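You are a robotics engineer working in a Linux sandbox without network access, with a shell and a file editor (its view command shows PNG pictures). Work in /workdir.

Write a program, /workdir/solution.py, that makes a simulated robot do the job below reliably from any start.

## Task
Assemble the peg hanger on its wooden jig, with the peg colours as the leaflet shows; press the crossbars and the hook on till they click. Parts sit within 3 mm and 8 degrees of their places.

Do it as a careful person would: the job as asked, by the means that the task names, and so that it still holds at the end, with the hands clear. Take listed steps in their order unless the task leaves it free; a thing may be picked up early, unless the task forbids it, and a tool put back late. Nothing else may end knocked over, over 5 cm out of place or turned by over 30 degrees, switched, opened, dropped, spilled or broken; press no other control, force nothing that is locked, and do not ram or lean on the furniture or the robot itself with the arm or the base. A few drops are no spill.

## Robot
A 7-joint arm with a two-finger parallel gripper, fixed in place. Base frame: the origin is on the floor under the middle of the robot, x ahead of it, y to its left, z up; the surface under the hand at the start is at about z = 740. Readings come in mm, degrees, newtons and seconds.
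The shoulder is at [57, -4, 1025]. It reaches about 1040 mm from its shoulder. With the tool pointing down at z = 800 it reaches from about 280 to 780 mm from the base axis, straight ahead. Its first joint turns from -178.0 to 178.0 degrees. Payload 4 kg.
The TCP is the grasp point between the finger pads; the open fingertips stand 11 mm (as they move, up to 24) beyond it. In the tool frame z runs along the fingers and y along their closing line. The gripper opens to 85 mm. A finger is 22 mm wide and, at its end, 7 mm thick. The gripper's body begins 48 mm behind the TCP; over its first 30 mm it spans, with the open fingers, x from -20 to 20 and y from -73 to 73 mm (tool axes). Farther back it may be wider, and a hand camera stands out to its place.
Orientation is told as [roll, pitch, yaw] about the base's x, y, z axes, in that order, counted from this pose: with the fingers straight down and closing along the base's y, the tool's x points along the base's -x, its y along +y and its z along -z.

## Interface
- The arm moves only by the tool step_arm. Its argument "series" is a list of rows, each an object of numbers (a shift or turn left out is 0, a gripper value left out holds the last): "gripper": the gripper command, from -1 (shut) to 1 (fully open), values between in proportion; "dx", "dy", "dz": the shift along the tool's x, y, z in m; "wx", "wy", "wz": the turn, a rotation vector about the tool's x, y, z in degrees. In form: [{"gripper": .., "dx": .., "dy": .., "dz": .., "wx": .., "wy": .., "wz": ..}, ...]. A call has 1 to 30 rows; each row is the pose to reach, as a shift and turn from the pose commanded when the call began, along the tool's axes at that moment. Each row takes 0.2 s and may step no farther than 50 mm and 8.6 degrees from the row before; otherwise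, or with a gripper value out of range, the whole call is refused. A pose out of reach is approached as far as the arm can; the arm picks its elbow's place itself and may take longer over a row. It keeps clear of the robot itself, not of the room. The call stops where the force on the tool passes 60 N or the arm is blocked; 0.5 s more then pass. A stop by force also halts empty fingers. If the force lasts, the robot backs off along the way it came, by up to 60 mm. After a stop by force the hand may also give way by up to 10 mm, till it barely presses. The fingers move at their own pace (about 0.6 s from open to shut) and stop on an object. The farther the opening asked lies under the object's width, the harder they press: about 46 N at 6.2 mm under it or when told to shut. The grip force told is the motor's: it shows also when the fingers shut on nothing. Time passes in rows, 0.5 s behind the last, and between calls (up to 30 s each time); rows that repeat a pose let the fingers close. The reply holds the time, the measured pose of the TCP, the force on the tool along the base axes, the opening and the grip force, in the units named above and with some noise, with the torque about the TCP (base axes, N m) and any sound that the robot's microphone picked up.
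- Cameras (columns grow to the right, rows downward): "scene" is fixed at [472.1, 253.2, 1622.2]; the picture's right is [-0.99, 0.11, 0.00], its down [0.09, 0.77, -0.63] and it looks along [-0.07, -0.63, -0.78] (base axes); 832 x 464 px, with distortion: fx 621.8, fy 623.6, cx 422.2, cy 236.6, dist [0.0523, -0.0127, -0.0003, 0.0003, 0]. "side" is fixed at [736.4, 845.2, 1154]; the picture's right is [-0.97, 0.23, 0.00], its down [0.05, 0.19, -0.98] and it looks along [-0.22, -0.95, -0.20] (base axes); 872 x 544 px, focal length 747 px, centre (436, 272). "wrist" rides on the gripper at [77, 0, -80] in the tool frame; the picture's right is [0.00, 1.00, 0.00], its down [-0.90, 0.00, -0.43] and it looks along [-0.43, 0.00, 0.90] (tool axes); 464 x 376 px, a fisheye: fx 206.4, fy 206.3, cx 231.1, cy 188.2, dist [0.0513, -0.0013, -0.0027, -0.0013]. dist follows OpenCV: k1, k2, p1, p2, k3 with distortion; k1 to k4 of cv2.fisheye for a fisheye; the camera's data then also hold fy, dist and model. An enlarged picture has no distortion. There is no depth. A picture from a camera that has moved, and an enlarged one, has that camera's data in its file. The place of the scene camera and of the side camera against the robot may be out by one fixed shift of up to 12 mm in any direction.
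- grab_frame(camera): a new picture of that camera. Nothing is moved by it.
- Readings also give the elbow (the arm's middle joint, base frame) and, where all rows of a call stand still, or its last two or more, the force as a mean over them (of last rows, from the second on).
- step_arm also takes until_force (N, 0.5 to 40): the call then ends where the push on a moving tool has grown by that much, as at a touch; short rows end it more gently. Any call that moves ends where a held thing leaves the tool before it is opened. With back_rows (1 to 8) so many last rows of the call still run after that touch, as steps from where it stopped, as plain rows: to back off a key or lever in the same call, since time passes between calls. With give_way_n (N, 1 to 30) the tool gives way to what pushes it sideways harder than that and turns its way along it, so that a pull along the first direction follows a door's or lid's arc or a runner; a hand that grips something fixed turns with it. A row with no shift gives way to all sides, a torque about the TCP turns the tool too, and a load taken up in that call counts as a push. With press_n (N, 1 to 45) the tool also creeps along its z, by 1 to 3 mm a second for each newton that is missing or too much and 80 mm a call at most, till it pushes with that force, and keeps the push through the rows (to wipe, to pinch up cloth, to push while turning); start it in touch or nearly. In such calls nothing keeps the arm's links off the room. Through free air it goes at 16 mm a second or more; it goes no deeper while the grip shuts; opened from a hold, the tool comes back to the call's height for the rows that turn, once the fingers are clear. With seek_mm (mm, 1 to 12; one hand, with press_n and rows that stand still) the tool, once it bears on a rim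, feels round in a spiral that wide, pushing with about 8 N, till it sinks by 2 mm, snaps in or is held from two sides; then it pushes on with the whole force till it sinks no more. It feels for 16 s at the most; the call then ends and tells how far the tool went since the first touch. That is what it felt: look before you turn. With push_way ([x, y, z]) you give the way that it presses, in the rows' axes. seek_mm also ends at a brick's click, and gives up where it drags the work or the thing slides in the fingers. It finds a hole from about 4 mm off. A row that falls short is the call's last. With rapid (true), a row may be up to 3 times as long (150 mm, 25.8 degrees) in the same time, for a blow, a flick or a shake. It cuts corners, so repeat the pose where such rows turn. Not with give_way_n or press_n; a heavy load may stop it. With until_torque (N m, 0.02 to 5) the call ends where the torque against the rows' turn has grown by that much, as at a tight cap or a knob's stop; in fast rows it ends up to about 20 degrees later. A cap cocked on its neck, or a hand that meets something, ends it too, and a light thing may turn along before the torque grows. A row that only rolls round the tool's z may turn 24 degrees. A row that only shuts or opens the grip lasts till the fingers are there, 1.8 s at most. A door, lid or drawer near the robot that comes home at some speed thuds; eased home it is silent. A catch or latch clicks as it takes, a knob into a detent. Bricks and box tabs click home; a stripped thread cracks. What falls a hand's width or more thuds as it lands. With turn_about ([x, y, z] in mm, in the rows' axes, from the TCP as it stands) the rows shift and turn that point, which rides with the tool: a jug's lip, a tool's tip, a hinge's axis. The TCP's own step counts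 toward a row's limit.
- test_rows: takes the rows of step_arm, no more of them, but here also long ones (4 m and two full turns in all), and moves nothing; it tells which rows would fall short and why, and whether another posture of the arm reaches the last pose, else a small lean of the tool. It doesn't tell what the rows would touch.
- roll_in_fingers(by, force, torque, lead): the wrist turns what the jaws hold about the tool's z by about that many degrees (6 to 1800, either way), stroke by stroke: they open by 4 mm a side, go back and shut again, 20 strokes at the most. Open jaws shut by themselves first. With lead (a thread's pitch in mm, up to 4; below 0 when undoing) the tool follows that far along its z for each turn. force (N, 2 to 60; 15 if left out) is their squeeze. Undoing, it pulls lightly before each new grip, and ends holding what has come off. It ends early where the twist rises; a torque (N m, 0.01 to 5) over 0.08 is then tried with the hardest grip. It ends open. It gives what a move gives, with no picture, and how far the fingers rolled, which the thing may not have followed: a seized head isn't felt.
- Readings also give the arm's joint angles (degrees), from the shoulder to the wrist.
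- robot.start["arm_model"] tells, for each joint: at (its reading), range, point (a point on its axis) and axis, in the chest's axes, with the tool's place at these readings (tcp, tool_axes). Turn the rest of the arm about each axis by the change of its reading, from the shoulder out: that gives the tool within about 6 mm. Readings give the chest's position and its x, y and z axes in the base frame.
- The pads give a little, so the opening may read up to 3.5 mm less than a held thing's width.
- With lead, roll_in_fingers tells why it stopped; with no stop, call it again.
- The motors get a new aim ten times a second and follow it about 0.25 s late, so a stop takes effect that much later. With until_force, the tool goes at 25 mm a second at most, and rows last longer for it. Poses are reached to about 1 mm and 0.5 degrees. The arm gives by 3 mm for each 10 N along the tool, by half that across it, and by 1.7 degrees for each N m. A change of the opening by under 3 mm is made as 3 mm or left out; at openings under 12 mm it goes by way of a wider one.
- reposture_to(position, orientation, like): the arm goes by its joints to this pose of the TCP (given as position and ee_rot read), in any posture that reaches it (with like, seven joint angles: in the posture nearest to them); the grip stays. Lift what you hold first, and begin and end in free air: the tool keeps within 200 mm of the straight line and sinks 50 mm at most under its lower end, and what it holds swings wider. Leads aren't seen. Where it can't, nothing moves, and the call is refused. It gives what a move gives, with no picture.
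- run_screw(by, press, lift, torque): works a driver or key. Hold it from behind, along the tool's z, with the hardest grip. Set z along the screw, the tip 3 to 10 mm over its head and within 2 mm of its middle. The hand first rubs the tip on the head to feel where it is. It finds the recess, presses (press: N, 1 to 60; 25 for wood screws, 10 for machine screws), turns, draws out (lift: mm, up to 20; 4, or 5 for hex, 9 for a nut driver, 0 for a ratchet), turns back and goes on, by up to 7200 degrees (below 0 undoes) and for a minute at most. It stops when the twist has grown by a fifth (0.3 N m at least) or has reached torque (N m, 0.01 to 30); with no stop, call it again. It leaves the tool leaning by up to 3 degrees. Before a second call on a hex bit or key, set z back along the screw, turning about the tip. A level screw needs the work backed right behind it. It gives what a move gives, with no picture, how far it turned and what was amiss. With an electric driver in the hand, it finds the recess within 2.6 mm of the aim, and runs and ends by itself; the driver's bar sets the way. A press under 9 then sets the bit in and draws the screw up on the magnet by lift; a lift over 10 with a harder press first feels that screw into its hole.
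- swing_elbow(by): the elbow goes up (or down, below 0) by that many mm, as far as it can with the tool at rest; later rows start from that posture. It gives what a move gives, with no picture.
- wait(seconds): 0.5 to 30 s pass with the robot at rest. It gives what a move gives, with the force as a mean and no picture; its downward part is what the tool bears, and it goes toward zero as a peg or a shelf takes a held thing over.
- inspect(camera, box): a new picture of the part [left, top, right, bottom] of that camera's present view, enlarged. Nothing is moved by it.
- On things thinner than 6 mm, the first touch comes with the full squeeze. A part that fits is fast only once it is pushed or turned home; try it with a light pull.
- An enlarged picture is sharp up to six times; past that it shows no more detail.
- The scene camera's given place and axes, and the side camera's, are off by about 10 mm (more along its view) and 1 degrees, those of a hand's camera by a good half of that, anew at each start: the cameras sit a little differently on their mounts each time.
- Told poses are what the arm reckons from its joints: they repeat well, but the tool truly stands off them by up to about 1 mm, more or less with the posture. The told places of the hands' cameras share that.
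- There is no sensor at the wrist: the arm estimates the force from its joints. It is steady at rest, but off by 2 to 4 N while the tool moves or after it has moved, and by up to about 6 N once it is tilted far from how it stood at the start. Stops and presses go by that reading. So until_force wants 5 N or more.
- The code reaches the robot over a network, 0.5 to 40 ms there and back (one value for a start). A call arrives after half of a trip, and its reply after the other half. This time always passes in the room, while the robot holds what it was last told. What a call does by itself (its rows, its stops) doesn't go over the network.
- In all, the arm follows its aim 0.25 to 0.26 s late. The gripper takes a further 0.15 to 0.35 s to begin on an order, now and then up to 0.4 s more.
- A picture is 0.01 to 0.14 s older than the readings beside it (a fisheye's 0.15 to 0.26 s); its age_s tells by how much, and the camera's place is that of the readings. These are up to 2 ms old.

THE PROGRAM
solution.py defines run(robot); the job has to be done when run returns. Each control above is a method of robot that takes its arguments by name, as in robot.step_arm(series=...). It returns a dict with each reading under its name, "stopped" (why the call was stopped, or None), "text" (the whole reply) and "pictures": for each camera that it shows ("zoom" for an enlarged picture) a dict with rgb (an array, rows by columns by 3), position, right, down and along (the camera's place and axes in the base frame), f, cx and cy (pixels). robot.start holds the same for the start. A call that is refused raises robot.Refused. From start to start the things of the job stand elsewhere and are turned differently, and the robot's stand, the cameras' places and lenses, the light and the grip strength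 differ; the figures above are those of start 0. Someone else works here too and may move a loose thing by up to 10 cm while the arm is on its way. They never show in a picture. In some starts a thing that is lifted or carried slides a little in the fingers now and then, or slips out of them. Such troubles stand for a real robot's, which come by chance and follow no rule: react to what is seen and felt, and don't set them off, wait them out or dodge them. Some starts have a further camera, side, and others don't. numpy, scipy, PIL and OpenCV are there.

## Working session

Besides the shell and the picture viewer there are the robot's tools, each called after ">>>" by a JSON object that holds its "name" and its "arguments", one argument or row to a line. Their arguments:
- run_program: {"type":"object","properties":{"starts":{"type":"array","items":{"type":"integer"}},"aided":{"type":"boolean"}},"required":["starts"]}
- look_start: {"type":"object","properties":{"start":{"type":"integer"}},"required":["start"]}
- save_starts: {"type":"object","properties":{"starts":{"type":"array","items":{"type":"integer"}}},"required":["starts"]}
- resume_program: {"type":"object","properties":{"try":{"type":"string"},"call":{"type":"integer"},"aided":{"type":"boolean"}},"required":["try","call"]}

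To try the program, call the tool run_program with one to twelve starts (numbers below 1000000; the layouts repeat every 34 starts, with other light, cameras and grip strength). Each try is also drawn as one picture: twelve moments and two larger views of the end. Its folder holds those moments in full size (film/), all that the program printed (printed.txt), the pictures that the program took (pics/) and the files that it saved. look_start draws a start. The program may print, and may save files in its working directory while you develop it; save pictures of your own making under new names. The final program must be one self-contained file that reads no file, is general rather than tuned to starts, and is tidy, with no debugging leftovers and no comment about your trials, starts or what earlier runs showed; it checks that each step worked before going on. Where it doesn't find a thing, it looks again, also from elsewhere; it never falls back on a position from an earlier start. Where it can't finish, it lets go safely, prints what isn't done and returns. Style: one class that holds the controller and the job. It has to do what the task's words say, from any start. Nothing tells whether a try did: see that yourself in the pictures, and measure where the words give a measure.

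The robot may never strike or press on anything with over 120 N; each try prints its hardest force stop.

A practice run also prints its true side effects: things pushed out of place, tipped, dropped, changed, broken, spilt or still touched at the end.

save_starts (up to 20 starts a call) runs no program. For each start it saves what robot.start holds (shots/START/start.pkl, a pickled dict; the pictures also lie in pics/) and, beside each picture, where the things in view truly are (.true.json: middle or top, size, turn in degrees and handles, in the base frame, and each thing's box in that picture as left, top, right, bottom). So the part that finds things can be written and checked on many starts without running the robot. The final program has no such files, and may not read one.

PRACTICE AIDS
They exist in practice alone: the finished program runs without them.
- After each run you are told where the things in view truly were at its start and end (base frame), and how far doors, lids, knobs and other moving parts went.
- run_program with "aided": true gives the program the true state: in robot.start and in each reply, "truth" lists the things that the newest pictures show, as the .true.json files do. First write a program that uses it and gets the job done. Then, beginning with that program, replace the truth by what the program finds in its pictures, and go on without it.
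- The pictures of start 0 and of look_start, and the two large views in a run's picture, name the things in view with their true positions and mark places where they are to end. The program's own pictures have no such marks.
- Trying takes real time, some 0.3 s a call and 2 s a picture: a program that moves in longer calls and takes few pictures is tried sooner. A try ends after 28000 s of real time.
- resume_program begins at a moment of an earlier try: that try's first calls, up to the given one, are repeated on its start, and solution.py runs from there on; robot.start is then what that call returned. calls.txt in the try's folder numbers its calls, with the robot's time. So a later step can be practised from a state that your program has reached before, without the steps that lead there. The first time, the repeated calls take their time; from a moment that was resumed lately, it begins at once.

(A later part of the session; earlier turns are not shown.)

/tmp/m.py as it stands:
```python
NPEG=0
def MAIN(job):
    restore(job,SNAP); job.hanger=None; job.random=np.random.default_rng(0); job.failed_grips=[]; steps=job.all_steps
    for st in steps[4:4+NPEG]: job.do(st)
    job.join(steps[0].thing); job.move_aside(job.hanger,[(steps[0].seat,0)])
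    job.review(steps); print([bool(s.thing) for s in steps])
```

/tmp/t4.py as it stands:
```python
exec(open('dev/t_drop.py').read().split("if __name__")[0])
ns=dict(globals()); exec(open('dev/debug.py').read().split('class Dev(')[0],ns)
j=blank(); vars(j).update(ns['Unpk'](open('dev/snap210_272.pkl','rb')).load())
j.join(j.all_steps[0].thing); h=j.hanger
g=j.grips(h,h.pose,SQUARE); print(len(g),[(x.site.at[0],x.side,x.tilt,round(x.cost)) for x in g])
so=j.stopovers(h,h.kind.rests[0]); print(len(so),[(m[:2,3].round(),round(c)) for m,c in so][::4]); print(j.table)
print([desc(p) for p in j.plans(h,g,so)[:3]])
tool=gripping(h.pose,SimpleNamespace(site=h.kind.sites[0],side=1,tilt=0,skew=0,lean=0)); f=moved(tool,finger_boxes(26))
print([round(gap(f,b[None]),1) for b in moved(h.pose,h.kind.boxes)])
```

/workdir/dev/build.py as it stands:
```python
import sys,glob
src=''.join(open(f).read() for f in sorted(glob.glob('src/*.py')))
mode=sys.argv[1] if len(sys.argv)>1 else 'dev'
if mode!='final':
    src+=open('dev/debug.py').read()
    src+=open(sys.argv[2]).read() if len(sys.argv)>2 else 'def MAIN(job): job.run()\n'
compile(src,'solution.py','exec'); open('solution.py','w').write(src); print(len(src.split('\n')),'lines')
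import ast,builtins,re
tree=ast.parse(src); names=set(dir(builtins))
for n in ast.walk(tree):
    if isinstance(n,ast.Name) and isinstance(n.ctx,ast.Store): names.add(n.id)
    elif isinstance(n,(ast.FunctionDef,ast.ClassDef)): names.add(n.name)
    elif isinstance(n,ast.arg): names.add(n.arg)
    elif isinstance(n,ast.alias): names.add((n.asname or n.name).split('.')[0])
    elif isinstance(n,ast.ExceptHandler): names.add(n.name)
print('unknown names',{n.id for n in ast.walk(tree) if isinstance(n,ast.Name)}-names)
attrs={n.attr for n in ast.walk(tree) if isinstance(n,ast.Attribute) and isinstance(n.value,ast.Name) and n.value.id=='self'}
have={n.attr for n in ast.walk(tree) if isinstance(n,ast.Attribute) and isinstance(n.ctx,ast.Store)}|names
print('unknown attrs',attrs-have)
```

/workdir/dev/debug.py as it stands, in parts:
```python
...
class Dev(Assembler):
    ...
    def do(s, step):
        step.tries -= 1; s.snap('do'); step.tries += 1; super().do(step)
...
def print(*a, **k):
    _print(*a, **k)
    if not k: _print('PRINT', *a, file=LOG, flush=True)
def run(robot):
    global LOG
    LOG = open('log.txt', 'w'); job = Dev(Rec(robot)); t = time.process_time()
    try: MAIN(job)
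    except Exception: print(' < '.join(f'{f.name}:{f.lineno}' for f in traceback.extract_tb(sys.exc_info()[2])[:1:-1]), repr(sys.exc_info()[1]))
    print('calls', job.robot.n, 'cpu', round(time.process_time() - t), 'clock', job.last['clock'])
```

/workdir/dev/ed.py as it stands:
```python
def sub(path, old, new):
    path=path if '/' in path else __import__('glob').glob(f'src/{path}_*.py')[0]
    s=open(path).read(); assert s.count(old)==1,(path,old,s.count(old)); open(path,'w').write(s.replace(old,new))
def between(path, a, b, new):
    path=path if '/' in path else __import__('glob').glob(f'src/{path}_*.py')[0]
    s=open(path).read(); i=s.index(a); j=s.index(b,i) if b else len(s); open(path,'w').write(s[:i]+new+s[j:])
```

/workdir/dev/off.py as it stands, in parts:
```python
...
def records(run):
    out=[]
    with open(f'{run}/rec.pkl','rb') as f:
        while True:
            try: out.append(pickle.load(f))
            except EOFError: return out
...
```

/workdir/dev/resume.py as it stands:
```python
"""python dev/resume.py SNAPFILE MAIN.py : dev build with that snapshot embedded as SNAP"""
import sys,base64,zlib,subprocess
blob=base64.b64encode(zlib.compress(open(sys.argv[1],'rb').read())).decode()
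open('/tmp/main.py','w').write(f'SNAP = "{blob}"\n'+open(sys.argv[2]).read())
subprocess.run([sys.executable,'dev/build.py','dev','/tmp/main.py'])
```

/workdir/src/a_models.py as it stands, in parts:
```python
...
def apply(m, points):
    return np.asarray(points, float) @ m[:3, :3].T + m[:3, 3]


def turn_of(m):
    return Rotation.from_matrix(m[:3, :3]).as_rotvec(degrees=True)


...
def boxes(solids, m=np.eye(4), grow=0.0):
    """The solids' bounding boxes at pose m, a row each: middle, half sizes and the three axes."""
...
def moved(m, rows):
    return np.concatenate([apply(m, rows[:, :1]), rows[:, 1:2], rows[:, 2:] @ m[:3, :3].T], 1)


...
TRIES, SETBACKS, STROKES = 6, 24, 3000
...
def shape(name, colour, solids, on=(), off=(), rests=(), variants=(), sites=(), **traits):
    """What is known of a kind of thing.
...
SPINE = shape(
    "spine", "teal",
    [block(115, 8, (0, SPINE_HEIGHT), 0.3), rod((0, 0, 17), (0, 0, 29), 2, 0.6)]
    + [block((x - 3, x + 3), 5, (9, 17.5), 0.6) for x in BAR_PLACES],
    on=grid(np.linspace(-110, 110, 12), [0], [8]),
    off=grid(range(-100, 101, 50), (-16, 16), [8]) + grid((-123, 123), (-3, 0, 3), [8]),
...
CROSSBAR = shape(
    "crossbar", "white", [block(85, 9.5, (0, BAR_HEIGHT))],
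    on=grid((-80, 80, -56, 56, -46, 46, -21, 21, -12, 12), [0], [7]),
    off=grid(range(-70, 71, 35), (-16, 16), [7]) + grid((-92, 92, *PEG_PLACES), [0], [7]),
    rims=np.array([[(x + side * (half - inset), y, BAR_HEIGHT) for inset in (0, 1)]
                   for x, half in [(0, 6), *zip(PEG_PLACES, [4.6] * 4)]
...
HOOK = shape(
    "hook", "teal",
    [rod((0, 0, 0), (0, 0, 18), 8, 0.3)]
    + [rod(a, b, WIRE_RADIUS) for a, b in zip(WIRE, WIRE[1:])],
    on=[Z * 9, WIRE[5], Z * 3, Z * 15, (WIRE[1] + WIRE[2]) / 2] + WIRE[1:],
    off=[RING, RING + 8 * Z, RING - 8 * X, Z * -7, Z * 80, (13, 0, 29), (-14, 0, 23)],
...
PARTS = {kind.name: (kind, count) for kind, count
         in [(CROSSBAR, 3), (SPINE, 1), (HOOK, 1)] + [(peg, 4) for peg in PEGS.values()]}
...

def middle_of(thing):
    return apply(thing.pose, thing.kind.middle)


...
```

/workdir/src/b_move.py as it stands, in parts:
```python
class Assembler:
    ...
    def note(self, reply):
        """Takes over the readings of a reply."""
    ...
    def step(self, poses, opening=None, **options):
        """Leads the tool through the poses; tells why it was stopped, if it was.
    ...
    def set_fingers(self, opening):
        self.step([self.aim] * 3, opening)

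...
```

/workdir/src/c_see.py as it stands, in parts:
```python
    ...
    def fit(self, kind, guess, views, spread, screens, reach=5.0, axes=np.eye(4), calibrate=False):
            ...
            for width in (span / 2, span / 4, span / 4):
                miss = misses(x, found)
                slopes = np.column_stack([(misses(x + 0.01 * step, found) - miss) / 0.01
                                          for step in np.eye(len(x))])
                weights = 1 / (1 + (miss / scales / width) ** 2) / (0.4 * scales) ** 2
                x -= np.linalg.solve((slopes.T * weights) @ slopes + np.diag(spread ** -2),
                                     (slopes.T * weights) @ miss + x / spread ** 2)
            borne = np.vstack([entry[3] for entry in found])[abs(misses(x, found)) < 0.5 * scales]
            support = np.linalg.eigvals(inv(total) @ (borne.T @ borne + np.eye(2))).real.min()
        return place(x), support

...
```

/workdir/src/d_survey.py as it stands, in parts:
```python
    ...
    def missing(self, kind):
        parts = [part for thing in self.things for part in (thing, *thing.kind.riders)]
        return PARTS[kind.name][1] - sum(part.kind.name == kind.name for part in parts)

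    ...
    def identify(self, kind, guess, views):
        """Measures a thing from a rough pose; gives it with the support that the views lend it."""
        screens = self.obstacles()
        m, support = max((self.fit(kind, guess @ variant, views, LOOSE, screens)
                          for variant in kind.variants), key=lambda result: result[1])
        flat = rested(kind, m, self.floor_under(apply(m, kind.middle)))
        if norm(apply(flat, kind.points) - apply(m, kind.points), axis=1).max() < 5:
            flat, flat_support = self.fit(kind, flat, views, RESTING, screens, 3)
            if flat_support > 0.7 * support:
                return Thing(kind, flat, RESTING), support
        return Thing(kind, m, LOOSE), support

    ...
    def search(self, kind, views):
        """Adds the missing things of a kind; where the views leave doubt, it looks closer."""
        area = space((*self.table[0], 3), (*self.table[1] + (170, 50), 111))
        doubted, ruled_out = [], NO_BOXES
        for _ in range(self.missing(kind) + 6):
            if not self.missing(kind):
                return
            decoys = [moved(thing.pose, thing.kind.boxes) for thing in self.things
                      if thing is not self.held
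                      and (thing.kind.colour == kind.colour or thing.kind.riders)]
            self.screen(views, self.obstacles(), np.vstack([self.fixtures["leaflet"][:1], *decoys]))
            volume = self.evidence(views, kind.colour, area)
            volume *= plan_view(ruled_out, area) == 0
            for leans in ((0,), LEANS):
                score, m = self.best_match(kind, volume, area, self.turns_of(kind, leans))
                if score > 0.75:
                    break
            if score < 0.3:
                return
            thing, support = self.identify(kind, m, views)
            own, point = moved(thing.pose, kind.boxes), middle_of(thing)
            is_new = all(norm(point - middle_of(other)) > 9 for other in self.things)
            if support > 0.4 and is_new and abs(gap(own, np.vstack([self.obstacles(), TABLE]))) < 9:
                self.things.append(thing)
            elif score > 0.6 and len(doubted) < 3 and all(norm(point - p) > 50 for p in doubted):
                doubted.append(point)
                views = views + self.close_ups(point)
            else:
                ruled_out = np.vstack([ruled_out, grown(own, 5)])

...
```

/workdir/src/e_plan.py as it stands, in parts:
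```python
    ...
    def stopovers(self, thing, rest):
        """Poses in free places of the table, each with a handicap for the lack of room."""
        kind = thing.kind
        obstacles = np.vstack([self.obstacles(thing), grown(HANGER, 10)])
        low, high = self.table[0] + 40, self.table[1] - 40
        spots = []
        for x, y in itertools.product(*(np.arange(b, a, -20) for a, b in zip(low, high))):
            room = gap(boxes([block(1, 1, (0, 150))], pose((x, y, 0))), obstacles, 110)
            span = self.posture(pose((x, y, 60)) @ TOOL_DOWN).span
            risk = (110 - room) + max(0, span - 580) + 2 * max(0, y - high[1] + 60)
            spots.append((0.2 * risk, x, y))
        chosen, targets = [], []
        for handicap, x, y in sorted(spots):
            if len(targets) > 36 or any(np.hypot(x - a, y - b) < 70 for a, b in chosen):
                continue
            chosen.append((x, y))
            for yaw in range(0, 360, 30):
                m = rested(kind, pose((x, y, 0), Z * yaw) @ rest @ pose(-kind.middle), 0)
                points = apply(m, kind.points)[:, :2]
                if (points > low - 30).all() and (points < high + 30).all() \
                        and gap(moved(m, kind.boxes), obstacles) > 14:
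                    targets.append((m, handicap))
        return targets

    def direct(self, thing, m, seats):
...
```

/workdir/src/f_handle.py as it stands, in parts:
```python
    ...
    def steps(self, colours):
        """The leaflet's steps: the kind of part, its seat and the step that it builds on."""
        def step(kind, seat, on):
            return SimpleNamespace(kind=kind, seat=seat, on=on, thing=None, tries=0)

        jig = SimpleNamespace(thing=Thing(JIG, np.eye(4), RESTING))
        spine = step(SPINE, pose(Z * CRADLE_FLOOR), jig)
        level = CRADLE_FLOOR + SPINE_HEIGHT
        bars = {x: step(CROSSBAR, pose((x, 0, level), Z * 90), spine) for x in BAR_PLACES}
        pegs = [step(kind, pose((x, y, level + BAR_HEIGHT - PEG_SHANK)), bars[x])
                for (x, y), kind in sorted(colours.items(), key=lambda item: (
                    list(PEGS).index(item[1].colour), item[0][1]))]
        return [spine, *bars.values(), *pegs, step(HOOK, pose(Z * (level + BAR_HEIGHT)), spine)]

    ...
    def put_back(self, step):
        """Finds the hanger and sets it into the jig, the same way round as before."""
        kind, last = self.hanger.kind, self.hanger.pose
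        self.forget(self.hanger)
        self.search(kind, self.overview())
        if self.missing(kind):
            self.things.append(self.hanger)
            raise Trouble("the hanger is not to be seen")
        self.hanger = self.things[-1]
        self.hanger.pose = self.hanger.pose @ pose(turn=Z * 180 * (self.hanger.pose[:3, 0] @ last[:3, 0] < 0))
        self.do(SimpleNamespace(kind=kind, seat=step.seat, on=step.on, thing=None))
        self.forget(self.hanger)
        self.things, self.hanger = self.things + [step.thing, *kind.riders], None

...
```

```bash
cd /workdir && cat dev/t_layouts.py; cat > /tmp/e.py <<'E'
exec(open('dev/ed.py').read())
sub('e','''            chosen.append((x, y))
            for yaw''','''            for yaw''')
sub('e','''                    targets.append((m, handicap))
''','''                    targets.append((m, handicap))
                    chosen.append((x, y))
''')
E
python /tmp/e.py; python /tmp/t4.py | cut -c1-400 | tail -4
```

```text
exec(open('dev/t_drop.py').read().split('if __na'+'me__')[0])
def layout(s):
    T={}
    for f in glob.glob(f'shots/{s}/pics/*true.json'):
        for t in json.load(open(f))['things']: T[tuple(t['centre'])]=t
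    T=list(T.values()); P=np.array([t['centre'] for t in T if 'peg' in t['name']])
    j,steps=world('runs/024_start205'); assert len(P)==12,s
    j.origin=pose((*P.mean(0)[:2],740),Z*45)@pose((245.3,-49.5,0))
    j.things=[t for t in j.things if 'peg' in t.kind.name]
    for t in T:
        if 'peg' in t['name']: continue
        k=SPINE if 'spine' in t['name'] else CROSSBAR
        j.things.append(Thing(k,inv(j.origin)@pose((*t['centre'][:2],740),Z*(t['yaw']+90*(k is CROSSBAR))),RESTING))
    return j,steps
if __name__=='__main__':
  for s in range(34):
    j,steps=layout(s); out=[]
    for st in steps[:4]:
        loose=[t for t in j.things if t.kind is st.kind and not t.seated]
        ways=[(p,t) for t in loose for p in j.direct(t,t.pose,j.seats(st))]
        if ways:
            p,t=min(ways,key=lambda w:w[0].cost+2*room_to_hanger(w[1])); out.append(f'x{p.site.at[0]:.0f} t{p.tilt} c{p.cost:.0f}')
        elif loose: t=loose[0]; out.append(str((t.pose[:2,3].round(),chain(j,t,j.seats(st)))))
        else: out.append('none'); continue
        t.pose,t.seated=st.seat,True
    print(s,' | '.join(out))
[[-412 -312]
 [376 172]]
['at[-38 0 5] w16 d3 s1 t0 k0 l0 c3 -> [256 32 0] z[0 0 1]', 'at[-38 0 5] w16 d3 s-1 t0 k0 l0 c3 -> [256 32 0] z[0 0 1]']
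[np.float64(5.0), np.float64(16.0), 25.0, np.float64(22.9), np.float64(22.9), 25.0, np.float64(6.0), np.float64(6.0), 25.0, 25.0, np.float64(6.0), np.float64(6.0), 25.0, 25.0, np.float64(17.0), np.float64(17.0)]
```

```bash
cd /workdir && python dev/resume.py dev/snap210_272.pkl /tmp/m.py
```

```text
1804 lines
unknown names set()
unknown attrs set()
```

>>> {"name": "resume_program", "arguments": {
  "try": "024_start210",
  "call": 272
}}

```text
start 210: the program ran to its end; ended at 512 s after 38 calls; force stops 0; side effects: none; picture: runs/032_start210/film.png
truly, at the start (base frame, mm): hanger spine middle [747.0, -115.0, 754.0], turned 119.0 degrees; red peg middle [272.0, -484.0, 779.0], turned -135.0 degrees; red peg middle [272.0, -428.0, 779.0], turned -135.0 degrees; red peg middle [244.0, -569.0, 779.0], turned -135.0 degrees; red peg middle [244.0, -513.0, 779.0], turned -135.0 degrees; yellow peg middle [188.0, -513.0, 779.0], turned -135.0 degrees; yellow peg middle [329.0, -484.0, 779.0], turned -135.0 degrees; yellow peg middle [244.0, -456.0, 779.0], turned -135.0 degrees; yellow peg middle [272.0, -541.0, 779.0], turned -135.0 degrees; blue peg middle [301.0, -513.0, 779.0], turned -135.0 degrees; blue peg middle [216.0, -484.0, 779.0], turned -135.0 degrees; blue peg middle [301.0, -456.0, 779.0], turned -135.0 degrees; blue peg middle [216.0, -541.0, 779.0], turned -135.0 degrees; white crossbar middle [371.0, -300.0, 744.0], turned -30.0 degrees; white crossbar middle [578.0, -217.0, 744.0], turned 85.0 degrees; white crossbar middle [661.0, -166.0, 744.0], turned -135.0 degrees
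truly, at the end (base frame, mm): hanger spine middle [625.0, -157.0, 754.0], turned 135.0 degrees; red peg middle [547.0, -125.0, 773.0], turned -46.0 degrees; red peg middle [522.0, -149.0, 773.0], turned -46.0 degrees; red peg middle [619.0, -54.0, 773.0], turned -46.0 degrees; red peg middle [594.0, -79.0, 773.0], turned -46.0 degrees; yellow peg middle [672.0, -107.0, 773.0], turned -46.0 degrees; yellow peg middle [575.0, -203.0, 773.0], turned -46.0 degrees; yellow peg middle [602.0, -180.0, 773.0], turned -46.0 degrees; yellow peg middle [649.0, -134.0, 773.0], turned -46.0 degrees; blue peg middle [301.0, -513.0, 779.0], turned -135.0 degrees; blue peg middle [216.0, -484.0, 779.0], turned -135.0 degrees; blue peg middle [301.0, -456.0, 779.0], turned -135.0 degrees; blue peg middle [216.0, -541.0, 779.0], turned -135.0 degrees; white crossbar middle [625.0, -157.0, 754.0], turned 134.0 degrees; white crossbar middle [572.0, -104.0, 754.0], turned 134.0 degrees; white crossbar middle [678.0, -210.0, 754.0], turned -45.0 degrees
put_back:1596 < put_back:1757 < review:1615 < review:1762 Trouble('the hanger is not to be seen')
calls 37 cpu 7 clock 511.8
```

```bash
cd /workdir && cut -c1-170 runs/032_start210/log.txt | head -60; cat > /tmp/t5.py <<'E'
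exec(open('dev/off.py').read())
R=records('runs/032_start210'); ns=[n for n,x in enumerate(R) if x[0]=='inspect']; print(ns)
ims=[cv2.resize(cv2.imdecode(R[n][2]['pictures']['zoom']['rgb'],1)[:,:,::-1],(464,464)) for n in (ns[1],ns[2],ns[5])]
cv2.imwrite('v/a.png',np.hstack(ims))
E
python /tmp/t5.py
```

```text
#0 JOIN
#0 PICK spine [0 0 70][0 0 0] site [-38 0 5] w 16 side 1 tilt 0 0 0 cost 3 -> [256 32 0][0 0 90]
#1  step5 g26 [-37.7 -0.2 165.7] psi -0 lean 0 err [-0.2 -0.2 -0.3] 0.2 F [1 1 0] op 26.4  
#2  fit1 spine v1 sup 0.87 [1.5 -0.8 70][-0 -0 0.1] d [1.5 -0.8 0] [-0 -0 0.1]
#3  step3  [-36.2 -0.2 156] psi -0 lean 0 err [-0.1 0.6 0] 0.2 F [1 1 -1] op 26.4  
#4  step18 uf [-35.9 -0.7 95.9] psi -0 lean 0 err [0.1 0.1 -0.1] 0.1 F [1 0 1] op 26.4  
#5  step3 g0 [-35.9 -0.4 95.9] psi 0 lean 0 err [0.1 0.4 -0.1] 0.1 F [0 1 0] op 16.0  
#6  step7  [-36.2 -1 136.3] psi -0 lean 0 err [-0.2 -0.2 0.3] 0.2 F [-2 0 -3] op 16.0  
#6 SET_DOWN
#7  step19  [255.9 -5.7 94.7] psi 90 lean 0 err [-0.1 -0.3 -0.2] 0.2 F [1 0 -2] op 16.0  
#8  fit2 spine v1 sup 0.51 [-37.3 -0.1 25.9][0 -179.6 -0] d [-0 -0 -0.2] [0 0.2 0]
#9  step3  [256 -2.6 77] psi 90 lean 3 err [0 0.3 0.1] 0.3 F [1 0 -2] op 16.0  
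#10  step21 uf [255.9 -2.6 25.9] psi 90 lean 3 err [-0.1 0.3 6.5] 0.6 F [0 1 1] op 16.0 stopped in row 18: the force on the tool chan ["stopped in row 18: the force on th
#11  step2  [256 -2.4 26.2] psi 90 lean 3 err [0.1 0.2 0.6] 0.3 F [0 -1 0] op 16.0  
#12  step3 g24 [255.5 -2.8 25.4] psi 90 lean 3 err [-0.4 -0.2 -0.2] 0.7 F [0 1 -1] op 23.9  
#13  step7  [255.7 1.3 95.5] psi 90 lean 4 err [0.2 0.1 0.2] 0.7 F [2 -1 -2] op 23.9  
#13 REVIEW
#13 PUT_BACK
#14  step8 g85 [329.8 96.8 224.3] psi 90 lean 25 err [-0.2 0.8 -0.6] 0.2 F [1 -2 0] op 85.1  
#16  step8 g85 [379.7 -93.6 224.6] psi 90 lean 25 err [-0.3 0.4 -0.3] 0.2 F [0 -1 -1] op 85.1  
#18  step8 g85 [199.6 -33.8 225] psi 90 lean 25 err [-0.4 0.2 0.1] 0.1 F [2 -1 0] op 85.1  
#20  step7 g85 [129.6 105.6 224.4] psi 90 lean 25 err [-0.4 -0.4 -0.5] 0.1 F [0 0 0] op 85.1  
#22  step9 g85 [-40.1 -34.8 224.7] psi 90 lean 25 err [-0.1 -0.8 -0.2] 0.1 F [0 -1 -1] op 85.1  
#24  step7 g85 [-109.6 114.8 228.4] psi 90 lean 20 err [0.4 -0.2 -0] 0.2 F [2 -1 -1] op 85.1  
#26  step9 g85 [-199.5 -84.3 225] psi 90 lean 25 err [0.5 -0.3 0.1] 0.4 F [0 0 -1] op 85.1  
#28  step6 g85 [-310 -104.4 224.9] psi 90 lean 25 err [-0 -0.4 -0] 0.4 F [0 -1 -2] op 85.1  
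#30  step8 g85 [-299.2 95.8 224.4] psi 90 lean 25 err [0.8 -0.2 -0.5] 0.0 F [2 0 0] op 85.1  
#31  fit31 spine v9 sup 0.93 [256.4 32.9 -0.9][0.3 0.4 89.8] d [3.5 4.4 0.1] [-0 0.4 -0.2]
#31  fit32 spine v9 sup 0.92 [256.5 33.3 -0][0 0 89.8] d [-0.1 0.4 -0] [0 0 -0]
#32  step15 g85 [166.5 38.3 205.5] psi 90 lean 25 err [0 -1 0.6] 0.2 F [1 -1 -2] op 85.1  
#34  step8 g85 [346.3 38.4 204.9] psi 90 lean 25 err [-0.2 -0.9 -0] 0.2 F [1 0 -2] op 85.1  
#36  step8 g85 [256.3 199 184.9] psi 90 lean 25 err [-0.2 -0.3 -0] 0.2 F [0 0 0] op 85.1  
#37  fit33 spine v12 sup 0.89 [256 33.4 -0.1][2.1 2.2 89.8] d [-3.8 4.9 0.8] [-0 2.8 -0.2]
#37  fit34 spine v12 sup 0.95 [256.3 33.5 -0][-0 0 89.8] d [-0.4 0.1 -0] [-0 -0 0]
PRINT put_back:1596 < put_back:1757 < review:1615 < review:1762 Trouble('the hanger is not to be seen')
PRINT calls 37 cpu 7 clock 511.8
[2, 8, 15, 17, 19, 21, 23, 25, 27, 29, 31, 33, 35, 37]
```

View /workdir/v/a.png

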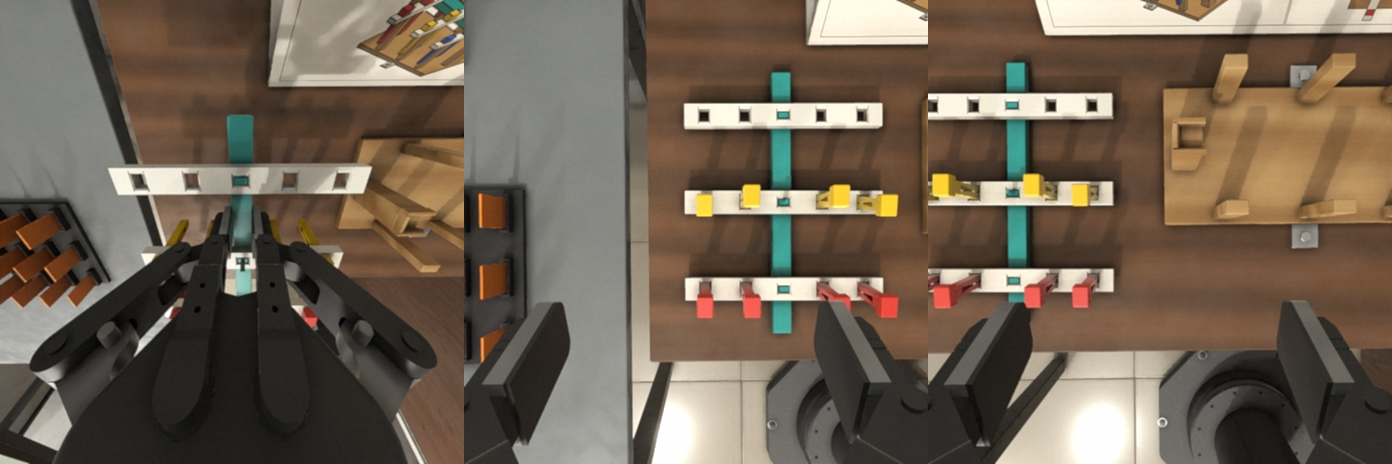

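```bash
cd /workdir && cat > /tmp/e.py <<'E'
exec(open('dev/ed.py').read())
sub('d','own, point = moved(thing.pose, kind.boxes), middle_of(thing)','own, point = boxes(kind.solids, thing.pose), middle_of(thing)')
E
python /tmp/e.py; python dev/resume.py dev/snap210_272.pkl /tmp/m.py
```

```text
1804 lines
unknown names set()
unknown attrs set()
```

>>> {"name": "resume_program", "arguments": {
  "try": "024_start210",
  "call": 272
}}

```text
start 210: the program ran to its end; ended at 503 s after 32 calls; force stops 0; side effects: none; picture: runs/033_start210/film.png
truly, at the start (base frame, mm): hanger spine middle [747.0, -115.0, 754.0], turned 119.0 degrees; red peg middle [272.0, -484.0, 779.0], turned -135.0 degrees; red peg middle [272.0, -428.0, 779.0], turned -135.0 degrees; red peg middle [244.0, -569.0, 779.0], turned -135.0 degrees; red peg middle [244.0, -513.0, 779.0], turned -135.0 degrees; yellow peg middle [188.0, -513.0, 779.0], turned -135.0 degrees; yellow peg middle [329.0, -484.0, 779.0], turned -135.0 degrees; yellow peg middle [244.0, -456.0, 779.0], turned -135.0 degrees; yellow peg middle [272.0, -541.0, 779.0], turned -135.0 degrees; blue peg middle [301.0, -513.0, 779.0], turned -135.0 degrees; blue peg middle [216.0, -484.0, 779.0], turned -135.0 degrees; blue peg middle [301.0, -456.0, 779.0], turned -135.0 degrees; blue peg middle [216.0, -541.0, 779.0], turned -135.0 degrees; white crossbar middle [371.0, -300.0, 744.0], turned -30.0 degrees; white crossbar middle [578.0, -217.0, 744.0], turned 85.0 degrees; white crossbar middle [661.0, -166.0, 744.0], turned -135.0 degrees
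truly, at the end (base frame, mm): hanger spine middle [626.0, -158.0, 754.0], turned 135.0 degrees; red peg middle [548.0, -126.0, 773.0], turned -45.0 degrees; red peg middle [523.0, -151.0, 773.0], turned -45.0 degrees; red peg middle [619.0, -55.0, 773.0], turned -45.0 degrees; red peg middle [594.0, -80.0, 773.0], turned -45.0 degrees; yellow peg middle [672.0, -108.0, 773.0], turned -45.0 degrees; yellow peg middle [575.0, -204.0, 773.0], turned -45.0 degrees; yellow peg middle [600.0, -179.0, 773.0], turned -45.0 degrees; yellow peg middle [649.0, -135.0, 773.0], turned -45.0 degrees; blue peg middle [301.0, -513.0, 779.0], turned -135.0 degrees; blue peg middle [216.0, -484.0, 779.0], turned -135.0 degrees; blue peg middle [301.0, -456.0, 779.0], turned -135.0 degrees; blue peg middle [216.0, -541.0, 779.0], turned -135.0 degrees; white crossbar middle [626.0, -158.0, 754.0], turned 135.0 degrees; white crossbar middle [573.0, -105.0, 754.0], turned 135.0 degrees; white crossbar middle [679.0, -211.0, 754.0], turned -45.0 degrees
do:1754 < put_back:1599 < put_back:1757 < review:1615 < review:1762 AttributeError("'types.SimpleNamespace' object has no attribute 'tries'")
calls 31 cpu 5 clock 502.7
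```

```bash
cd /workdir && cat > /tmp/e.py <<'E'
exec(open('dev/ed.py').read())
sub('f','self.do(SimpleNamespace(kind=kind, seat=step.seat, on=step.on, thing=None))','self.do(Step(kind, step.seat, step.on))')
between('f','        def step(kind, seat, on):','        jig = SimpleNamespace','')
sub('f','spine = step(SPINE','spine = Step(SPINE'); sub('f','{x: step(CROSSBAR','{x: Step(CROSSBAR'); sub('f','pegs = [step(kind','pegs = [Step(kind'); sub('f','*pegs, step(HOOK','*pegs, Step(HOOK')
sub('a','def middle_of(thing):','''def Step(kind, seat, on):
    return SimpleNamespace(kind=kind, seat=seat, on=on, thing=None, tries=0)


def middle_of(thing):''')
E
python /tmp/e.py; python dev/resume.py dev/snap210_272.pkl /tmp/m.py
```

```text
1805 lines
unknown names set()
unknown attrs set()
```

>>> {"name": "resume_program", "arguments": {
  "try": "024_start210",
  "call": 272
}}

```text
start 210: the program ran to its end; ended at 548 s after 56 calls; force stops 0; side effects: none; picture: runs/034_start210/film.png
truly, at the start (base frame, mm): hanger spine middle [747.0, -115.0, 754.0], turned 119.0 degrees; red peg middle [272.0, -484.0, 779.0], turned -135.0 degrees; red peg middle [272.0, -428.0, 779.0], turned -135.0 degrees; red peg middle [244.0, -569.0, 779.0], turned -135.0 degrees; red peg middle [244.0, -513.0, 779.0], turned -135.0 degrees; yellow peg middle [188.0, -513.0, 779.0], turned -135.0 degrees; yellow peg middle [329.0, -484.0, 779.0], turned -135.0 degrees; yellow peg middle [244.0, -456.0, 779.0], turned -135.0 degrees; yellow peg middle [272.0, -541.0, 779.0], turned -135.0 degrees; blue peg middle [301.0, -513.0, 779.0], turned -135.0 degrees; blue peg middle [216.0, -484.0, 779.0], turned -135.0 degrees; blue peg middle [301.0, -456.0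, 779.0], turned -135.0 degrees; blue peg middle [216.0, -541.0, 779.0], turned -135.0 degrees; white crossbar middle [371.0, -300.0, 744.0], turned -30.0 degrees; white crossbar middle [578.0, -217.0, 744.0], turned 85.0 degrees; white crossbar middle [661.0, -166.0, 744.0], turned -135.0 degrees
truly, at the end (base frame, mm): hanger spine middle [467.0, -361.0, 824.0], turned 45.0 degrees; red peg middle [496.0, -284.0, 805.0], turned -135.0 degrees; red peg middle [472.0, -259.0, 805.0], turned -135.0 degrees; red peg middle [568.0, -356.0, 805.0], turned -135.0 degrees; red peg middle [543.0, -331.0, 805.0], turned -135.0 degrees; yellow peg middle [514.0, -409.0, 805.0], turned -135.0 degrees; yellow peg middle [419.0, -313.0, 805.0], turned -135.0 degrees; yellow peg middle [443.0, -338.0, 805.0], turned -135.0 degrees; yellow peg middle [490.0, -384.0, 805.0], turned -135.0 degrees; blue peg middle [301.0, -513.0, 779.0], turned -135.0 degrees; blue peg middle [216.0, -484.0, 779.0], turned -135.0 degrees; blue peg middle [301.0, -456.0, 779.0], turned -135.0 degrees; blue peg middle [216.0, -541.0, 779.0], turned -135.0 degrees; white crossbar middle [467.0, -361.0, 824.0], turned 45.0 degrees; white crossbar middle [520.0, -308.0, 824.0], turned 45.0 degrees; white crossbar middle [414.0, -414.0, 824.0], turned -135.0 degrees
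[True, True, True, True, True, True, True, True, True, True, True, True, False, False, False, False, False]
calls 55 cpu 7 clock 548.1
```

```bash
cd /workdir && cut -c1-150 runs/034_start210/log.txt | sed -n '28,62p'
```

```text
#31  fit31 spine v9 sup 0.87 [255.2 31.5 0.1][5.3 5.1 89.8] d [3.9 5.5 -3] [0.1 6.7 -0.1]
#31 PICK spine [255.2 31.5 0.1][5.3 5.1 89.8] site [-38 0 5] w 16 side 1 tilt 0 0 0 cost 6 -> [0 0 70][0 0 0]
#32  step18 g26 [255.2 -5.7 95.8] psi 90 lean 0 err [-0.5 0.3 -0.2] 0.1 F [0 0 -1] op 26.0  
#33  fit32 spine v1 sup 0.87 [254.8 31.5 -0][3.5 3.3 89.8] d [-1 -0 -0.1] [-0 -2.3 0]
#34  step3  [255 -5.8 86.4] psi 90 lean 0 err [-0.1 0.2 0.5] 0.1 F [2 0 -2] op 26.0  
#35  step23 uf [255.5 -5.6 24.6] psi 90 lean 0 err [0.4 0.5 7.7] 0.1 F [0 2 0] op 26.0 stopped in row 21: the force on the tool chan ["stopped in row 
#36  step3  [255.2 -6 25.1] psi 90 lean 0 err [0.1 0 -0.4] 0.4 F [2 0 1] op 26.0  
#37  step3 g0 [255.2 -6 25.2] psi 90 lean 0 err [0.1 0 -0.2] 0.2 F [0 0 -1] op 16.0  
#38  step7  [255 -6 66.1] psi 90 lean 0 err [-0.1 0 0.7] 0.2 F [2 1 -1] op 16.0  
#38 INSERT spine
#39  step21  [-37.1 -0.9 119.5] psi 0 lean 0 err [0.3 -0.9 0.2] 0.2 F [0 0 -1] op 16.0  
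#40  fit33 spine v1 sup 0.51 [-37.4 -0.2 25.4][0.3 -179.9 -0] d [0 -0.2 0] [0 -0 0.2]
#41  fit62 jig v1 sup 0.91 [-0.3 -0.3 0][-0 0 -0] d [-0.3 -0.3 0] [-0 0 -0]
#42  step3  [-37.1 -1 103.9] psi 0 lean 4 err [-0.2 -0.7 -0.1] 0.5 F [2 1 -1] op 16.0  
#43  step3  [-37.1 -0.6 103.8] psi 0 lean 4 err [-0.3 -0.4 -0.2] 0.4 F [1 1 -1] op 16.0  
#44  step9 uf [-37.1 -0.4 98.1] psi 0 lean 3 err [-0.2 -0.1 2.1] 1.3 F [-2 1 3] op 16.0  
#45  step9 uf [-37 -0.5 94.7] psi 0 lean 3 err [-0.1 -0.2 5.2] 1.1 F [-2 3 9] op 16.0  
#45   in at [0.3 -0.2 3.4][-0.1 -1.1 0]
#46  step1  [-37 -0.5 94.7] psi 0 lean 3 err [0 0 1.5] 0.0 F [0 1 2] op 16.0  
#47  step3 g24 [-37.1 -0.7 92.7] psi 0 lean 3 err [-0.1 -0.2 -0.5] 0.0 F [2 0 0] op 23.9  
#48  step7  [-33.9 -0.6 162.7] psi 0 lean 3 err [-0.1 -0 0.1] 0.0 F [1 1 -2] op 23.9  
#49  fit63 spine v1 sup 0.90 [-0.2 -0.4 70.2][-0.1 -0.2 0.1] d [0 -0.1 0.2] [-0.1 -0.2 0.1]
#50  step6 g85 [-16.3 29.5 247.2] psi 0 lean 15 err [0 -0.5 -0.6] 0.1 F [0 0 0] op 85.1  
#52  step20 g85 [0.7 65.1 242.7] psi 90 lean 20 err [0.7 0.1 -0.7] 0.1 F [1 0 -1] op 85.1  
#54  step20 g85 [16.7 30.4 247.5] psi 180 lean 15 err [0.4 0.4 -0.3] 0.4 F [0 1 0] op 85.1  
#55  fit64 spine v3 sup 0.97 [-0 -0.8 70.1][-1 0.6 0] d [0.1 -0.5 0.1] [-1 0.6 0]
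#55  fit65 red peg v3 sup 0.84 [75 -68.5 32.1][-0.4 0 -0.3] d [-0 -0.2 1.1] [-0.4 0 -0.3]
#55  fit66 red peg v3 sup 0.85 [75.3 -33.6 32][-0.3 -0.3 -0.9] d [0.2 -0.4 1] [-0.3 -0.3 -0.9]
#55  fit67 red peg v3 sup 0.88 [74.5 32.5 32.9][-0.1 0 0.9] d [-0.5 -0.4 1.9] [-0.1 0 0.9]
#55  fit68 red peg v3 sup 0.76 [75.7 68.5 31.6][0.8 0.1 2.7] d [0.7 0 0.6] [0.8 0.1 2.7]
#55  fit69 yellow peg v3 sup 0.71 [-1 -67.9 33.3][-0.1 0.3 -0.8] d [-0.8 0.1 2.3] [-0.1 0.3 -0.8]
#55  fit70 yellow peg v3 sup 0.79 [-0.9 -33.3 32.9][-0.2 0.2 -0.5] d [-0.8 -0.2 1.9] [-0.2 0.2 -0.5]
#55  fit71 yellow peg v3 sup 0.78 [-0.8 33.1 32.1][0.3 0.2 -0.4] d [-0.7 -0.1 1.1] [0.3 0.2 -0.4]
#55  fit72 yellow peg v3 sup 0.66 [-0.9 69.9 32.5][2.1 0.4 -0.3] d [-0.7 0.7 1.5] [2.1 0.4 -0.3]
PRINT [True, True, True, True, True, True, True, True, True, True, True, True, False, False, False, False, False]
```

```bash
cd /workdir && python - <<'E'
import cv2,numpy as np
ims=[cv2.imread(f'runs/034_start210/fit{n}.jpg') for n in (2,33)]
cv2.imwrite('v/a.png',np.hstack([cv2.resize(i,(int(i.shape[1]*600/i.shape[0]),600)) for i in ims]))
E
```

```text
(no output)
```

View /workdir/v/a.png

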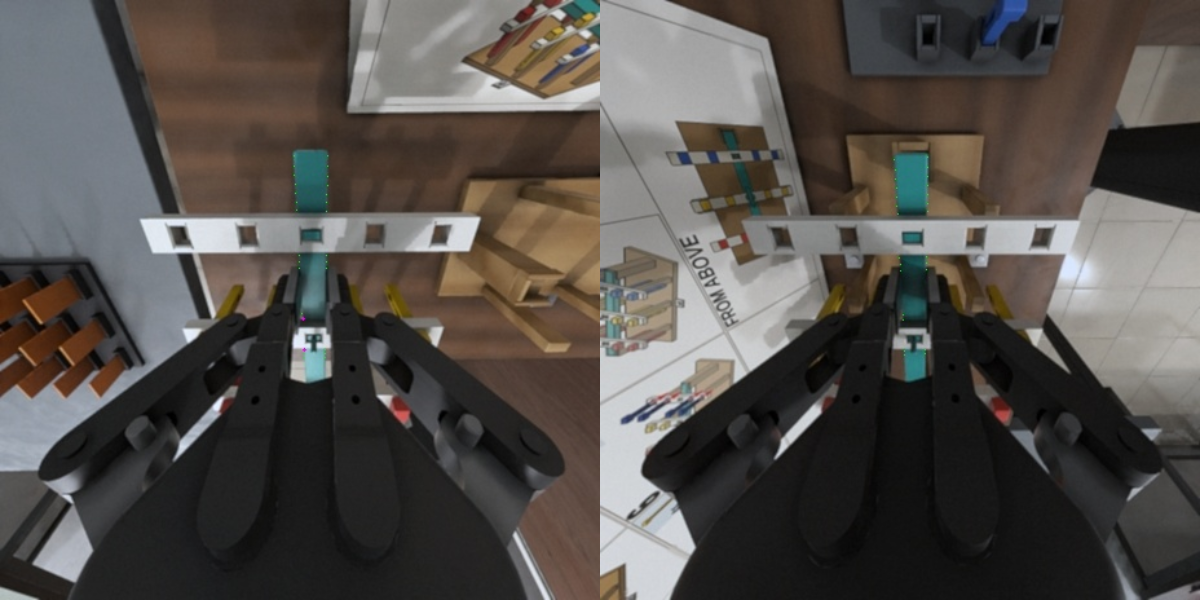

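```bash
cd /workdir && cat > /tmp/e.py <<'E'
exec(open('dev/ed.py').read())
sub('c','(borne.T @ borne + np.eye(2))','(borne.T @ borne + 1.3 * np.eye(2))')
sub('d','if norm(apply(flat, kind.points) - apply(m, kind.points), axis=1).max() < 5:','if norm(apply(flat, kind.on) - apply(m, kind.on), axis=1).max() < 5:')
E
python /tmp/e.py; cat > dev/m_drops.py <<'E'
def MAIN(job):
    """practice only: lets go of parts on purpose, to exercise the recovery"""
    global SETBACKS
    SETBACKS=NSET
    rng=np.random.default_rng(SEED+int(abs(job.robot.start['position'][0]*10))); st=SimpleNamespace(armed=False,n=0,lost=0); job.save_fits=False
    step0,insert0,survey0=job.step,job.insert,job.survey
    def insert(step,seat):
        st.armed=step.tries==1 and not step.kind.riders and rng.random()<P.get(step.kind.name.split()[-1],0) and st.n<MOST
        return insert0(step,seat)
    def step(poses,opening=None,**o):
        if not (st.armed and job.held and len(poses)>4): return step0(poses,opening,**o)
        st.armed=False; st.n+=1; poses=poses[:24]; k=int(rng.integers(0,len(poses)-4)); rows=[]
        for i,m in enumerate(poses[:k+3]):
            l=inv(job.aim)@m; rows.append(dict(zip(("dx","dy","dz","wx","wy","wz"),map(float,[*l[:3,3]/1000,*turn_of(l)])),gripper=-0.2 if i>=k else -1.0))
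        job.note(job.robot.step_arm(series=rows)); job.aim=job.tool
        print('TESTDROP',job.held.kind.name,(poses[k+1]@job.grip)[:3,3].round()); job.set_fingers(0); return 'test'
    def survey():
        survey0()
        for kind,n in PARTS.values():
            if job.missing(kind) and hasattr(job,'all_steps'):
                print('LOST',kind.name); PARTS[kind.name]=kind,n-1
                [s for s in job.all_steps if s.kind is kind and not s.thing][-1].tries=TRIES
    job.step,job.insert,job.survey=step,insert,survey
    job.run()
E
(echo "SEED=1; NSET=14; MOST=4; P={'peg':0.45}"; cat dev/m_drops.py) > /tmp/m.py; python dev/build.py dev /tmp/m.py
```

```text
1823 lines
unknown names set()
unknown attrs set()
```

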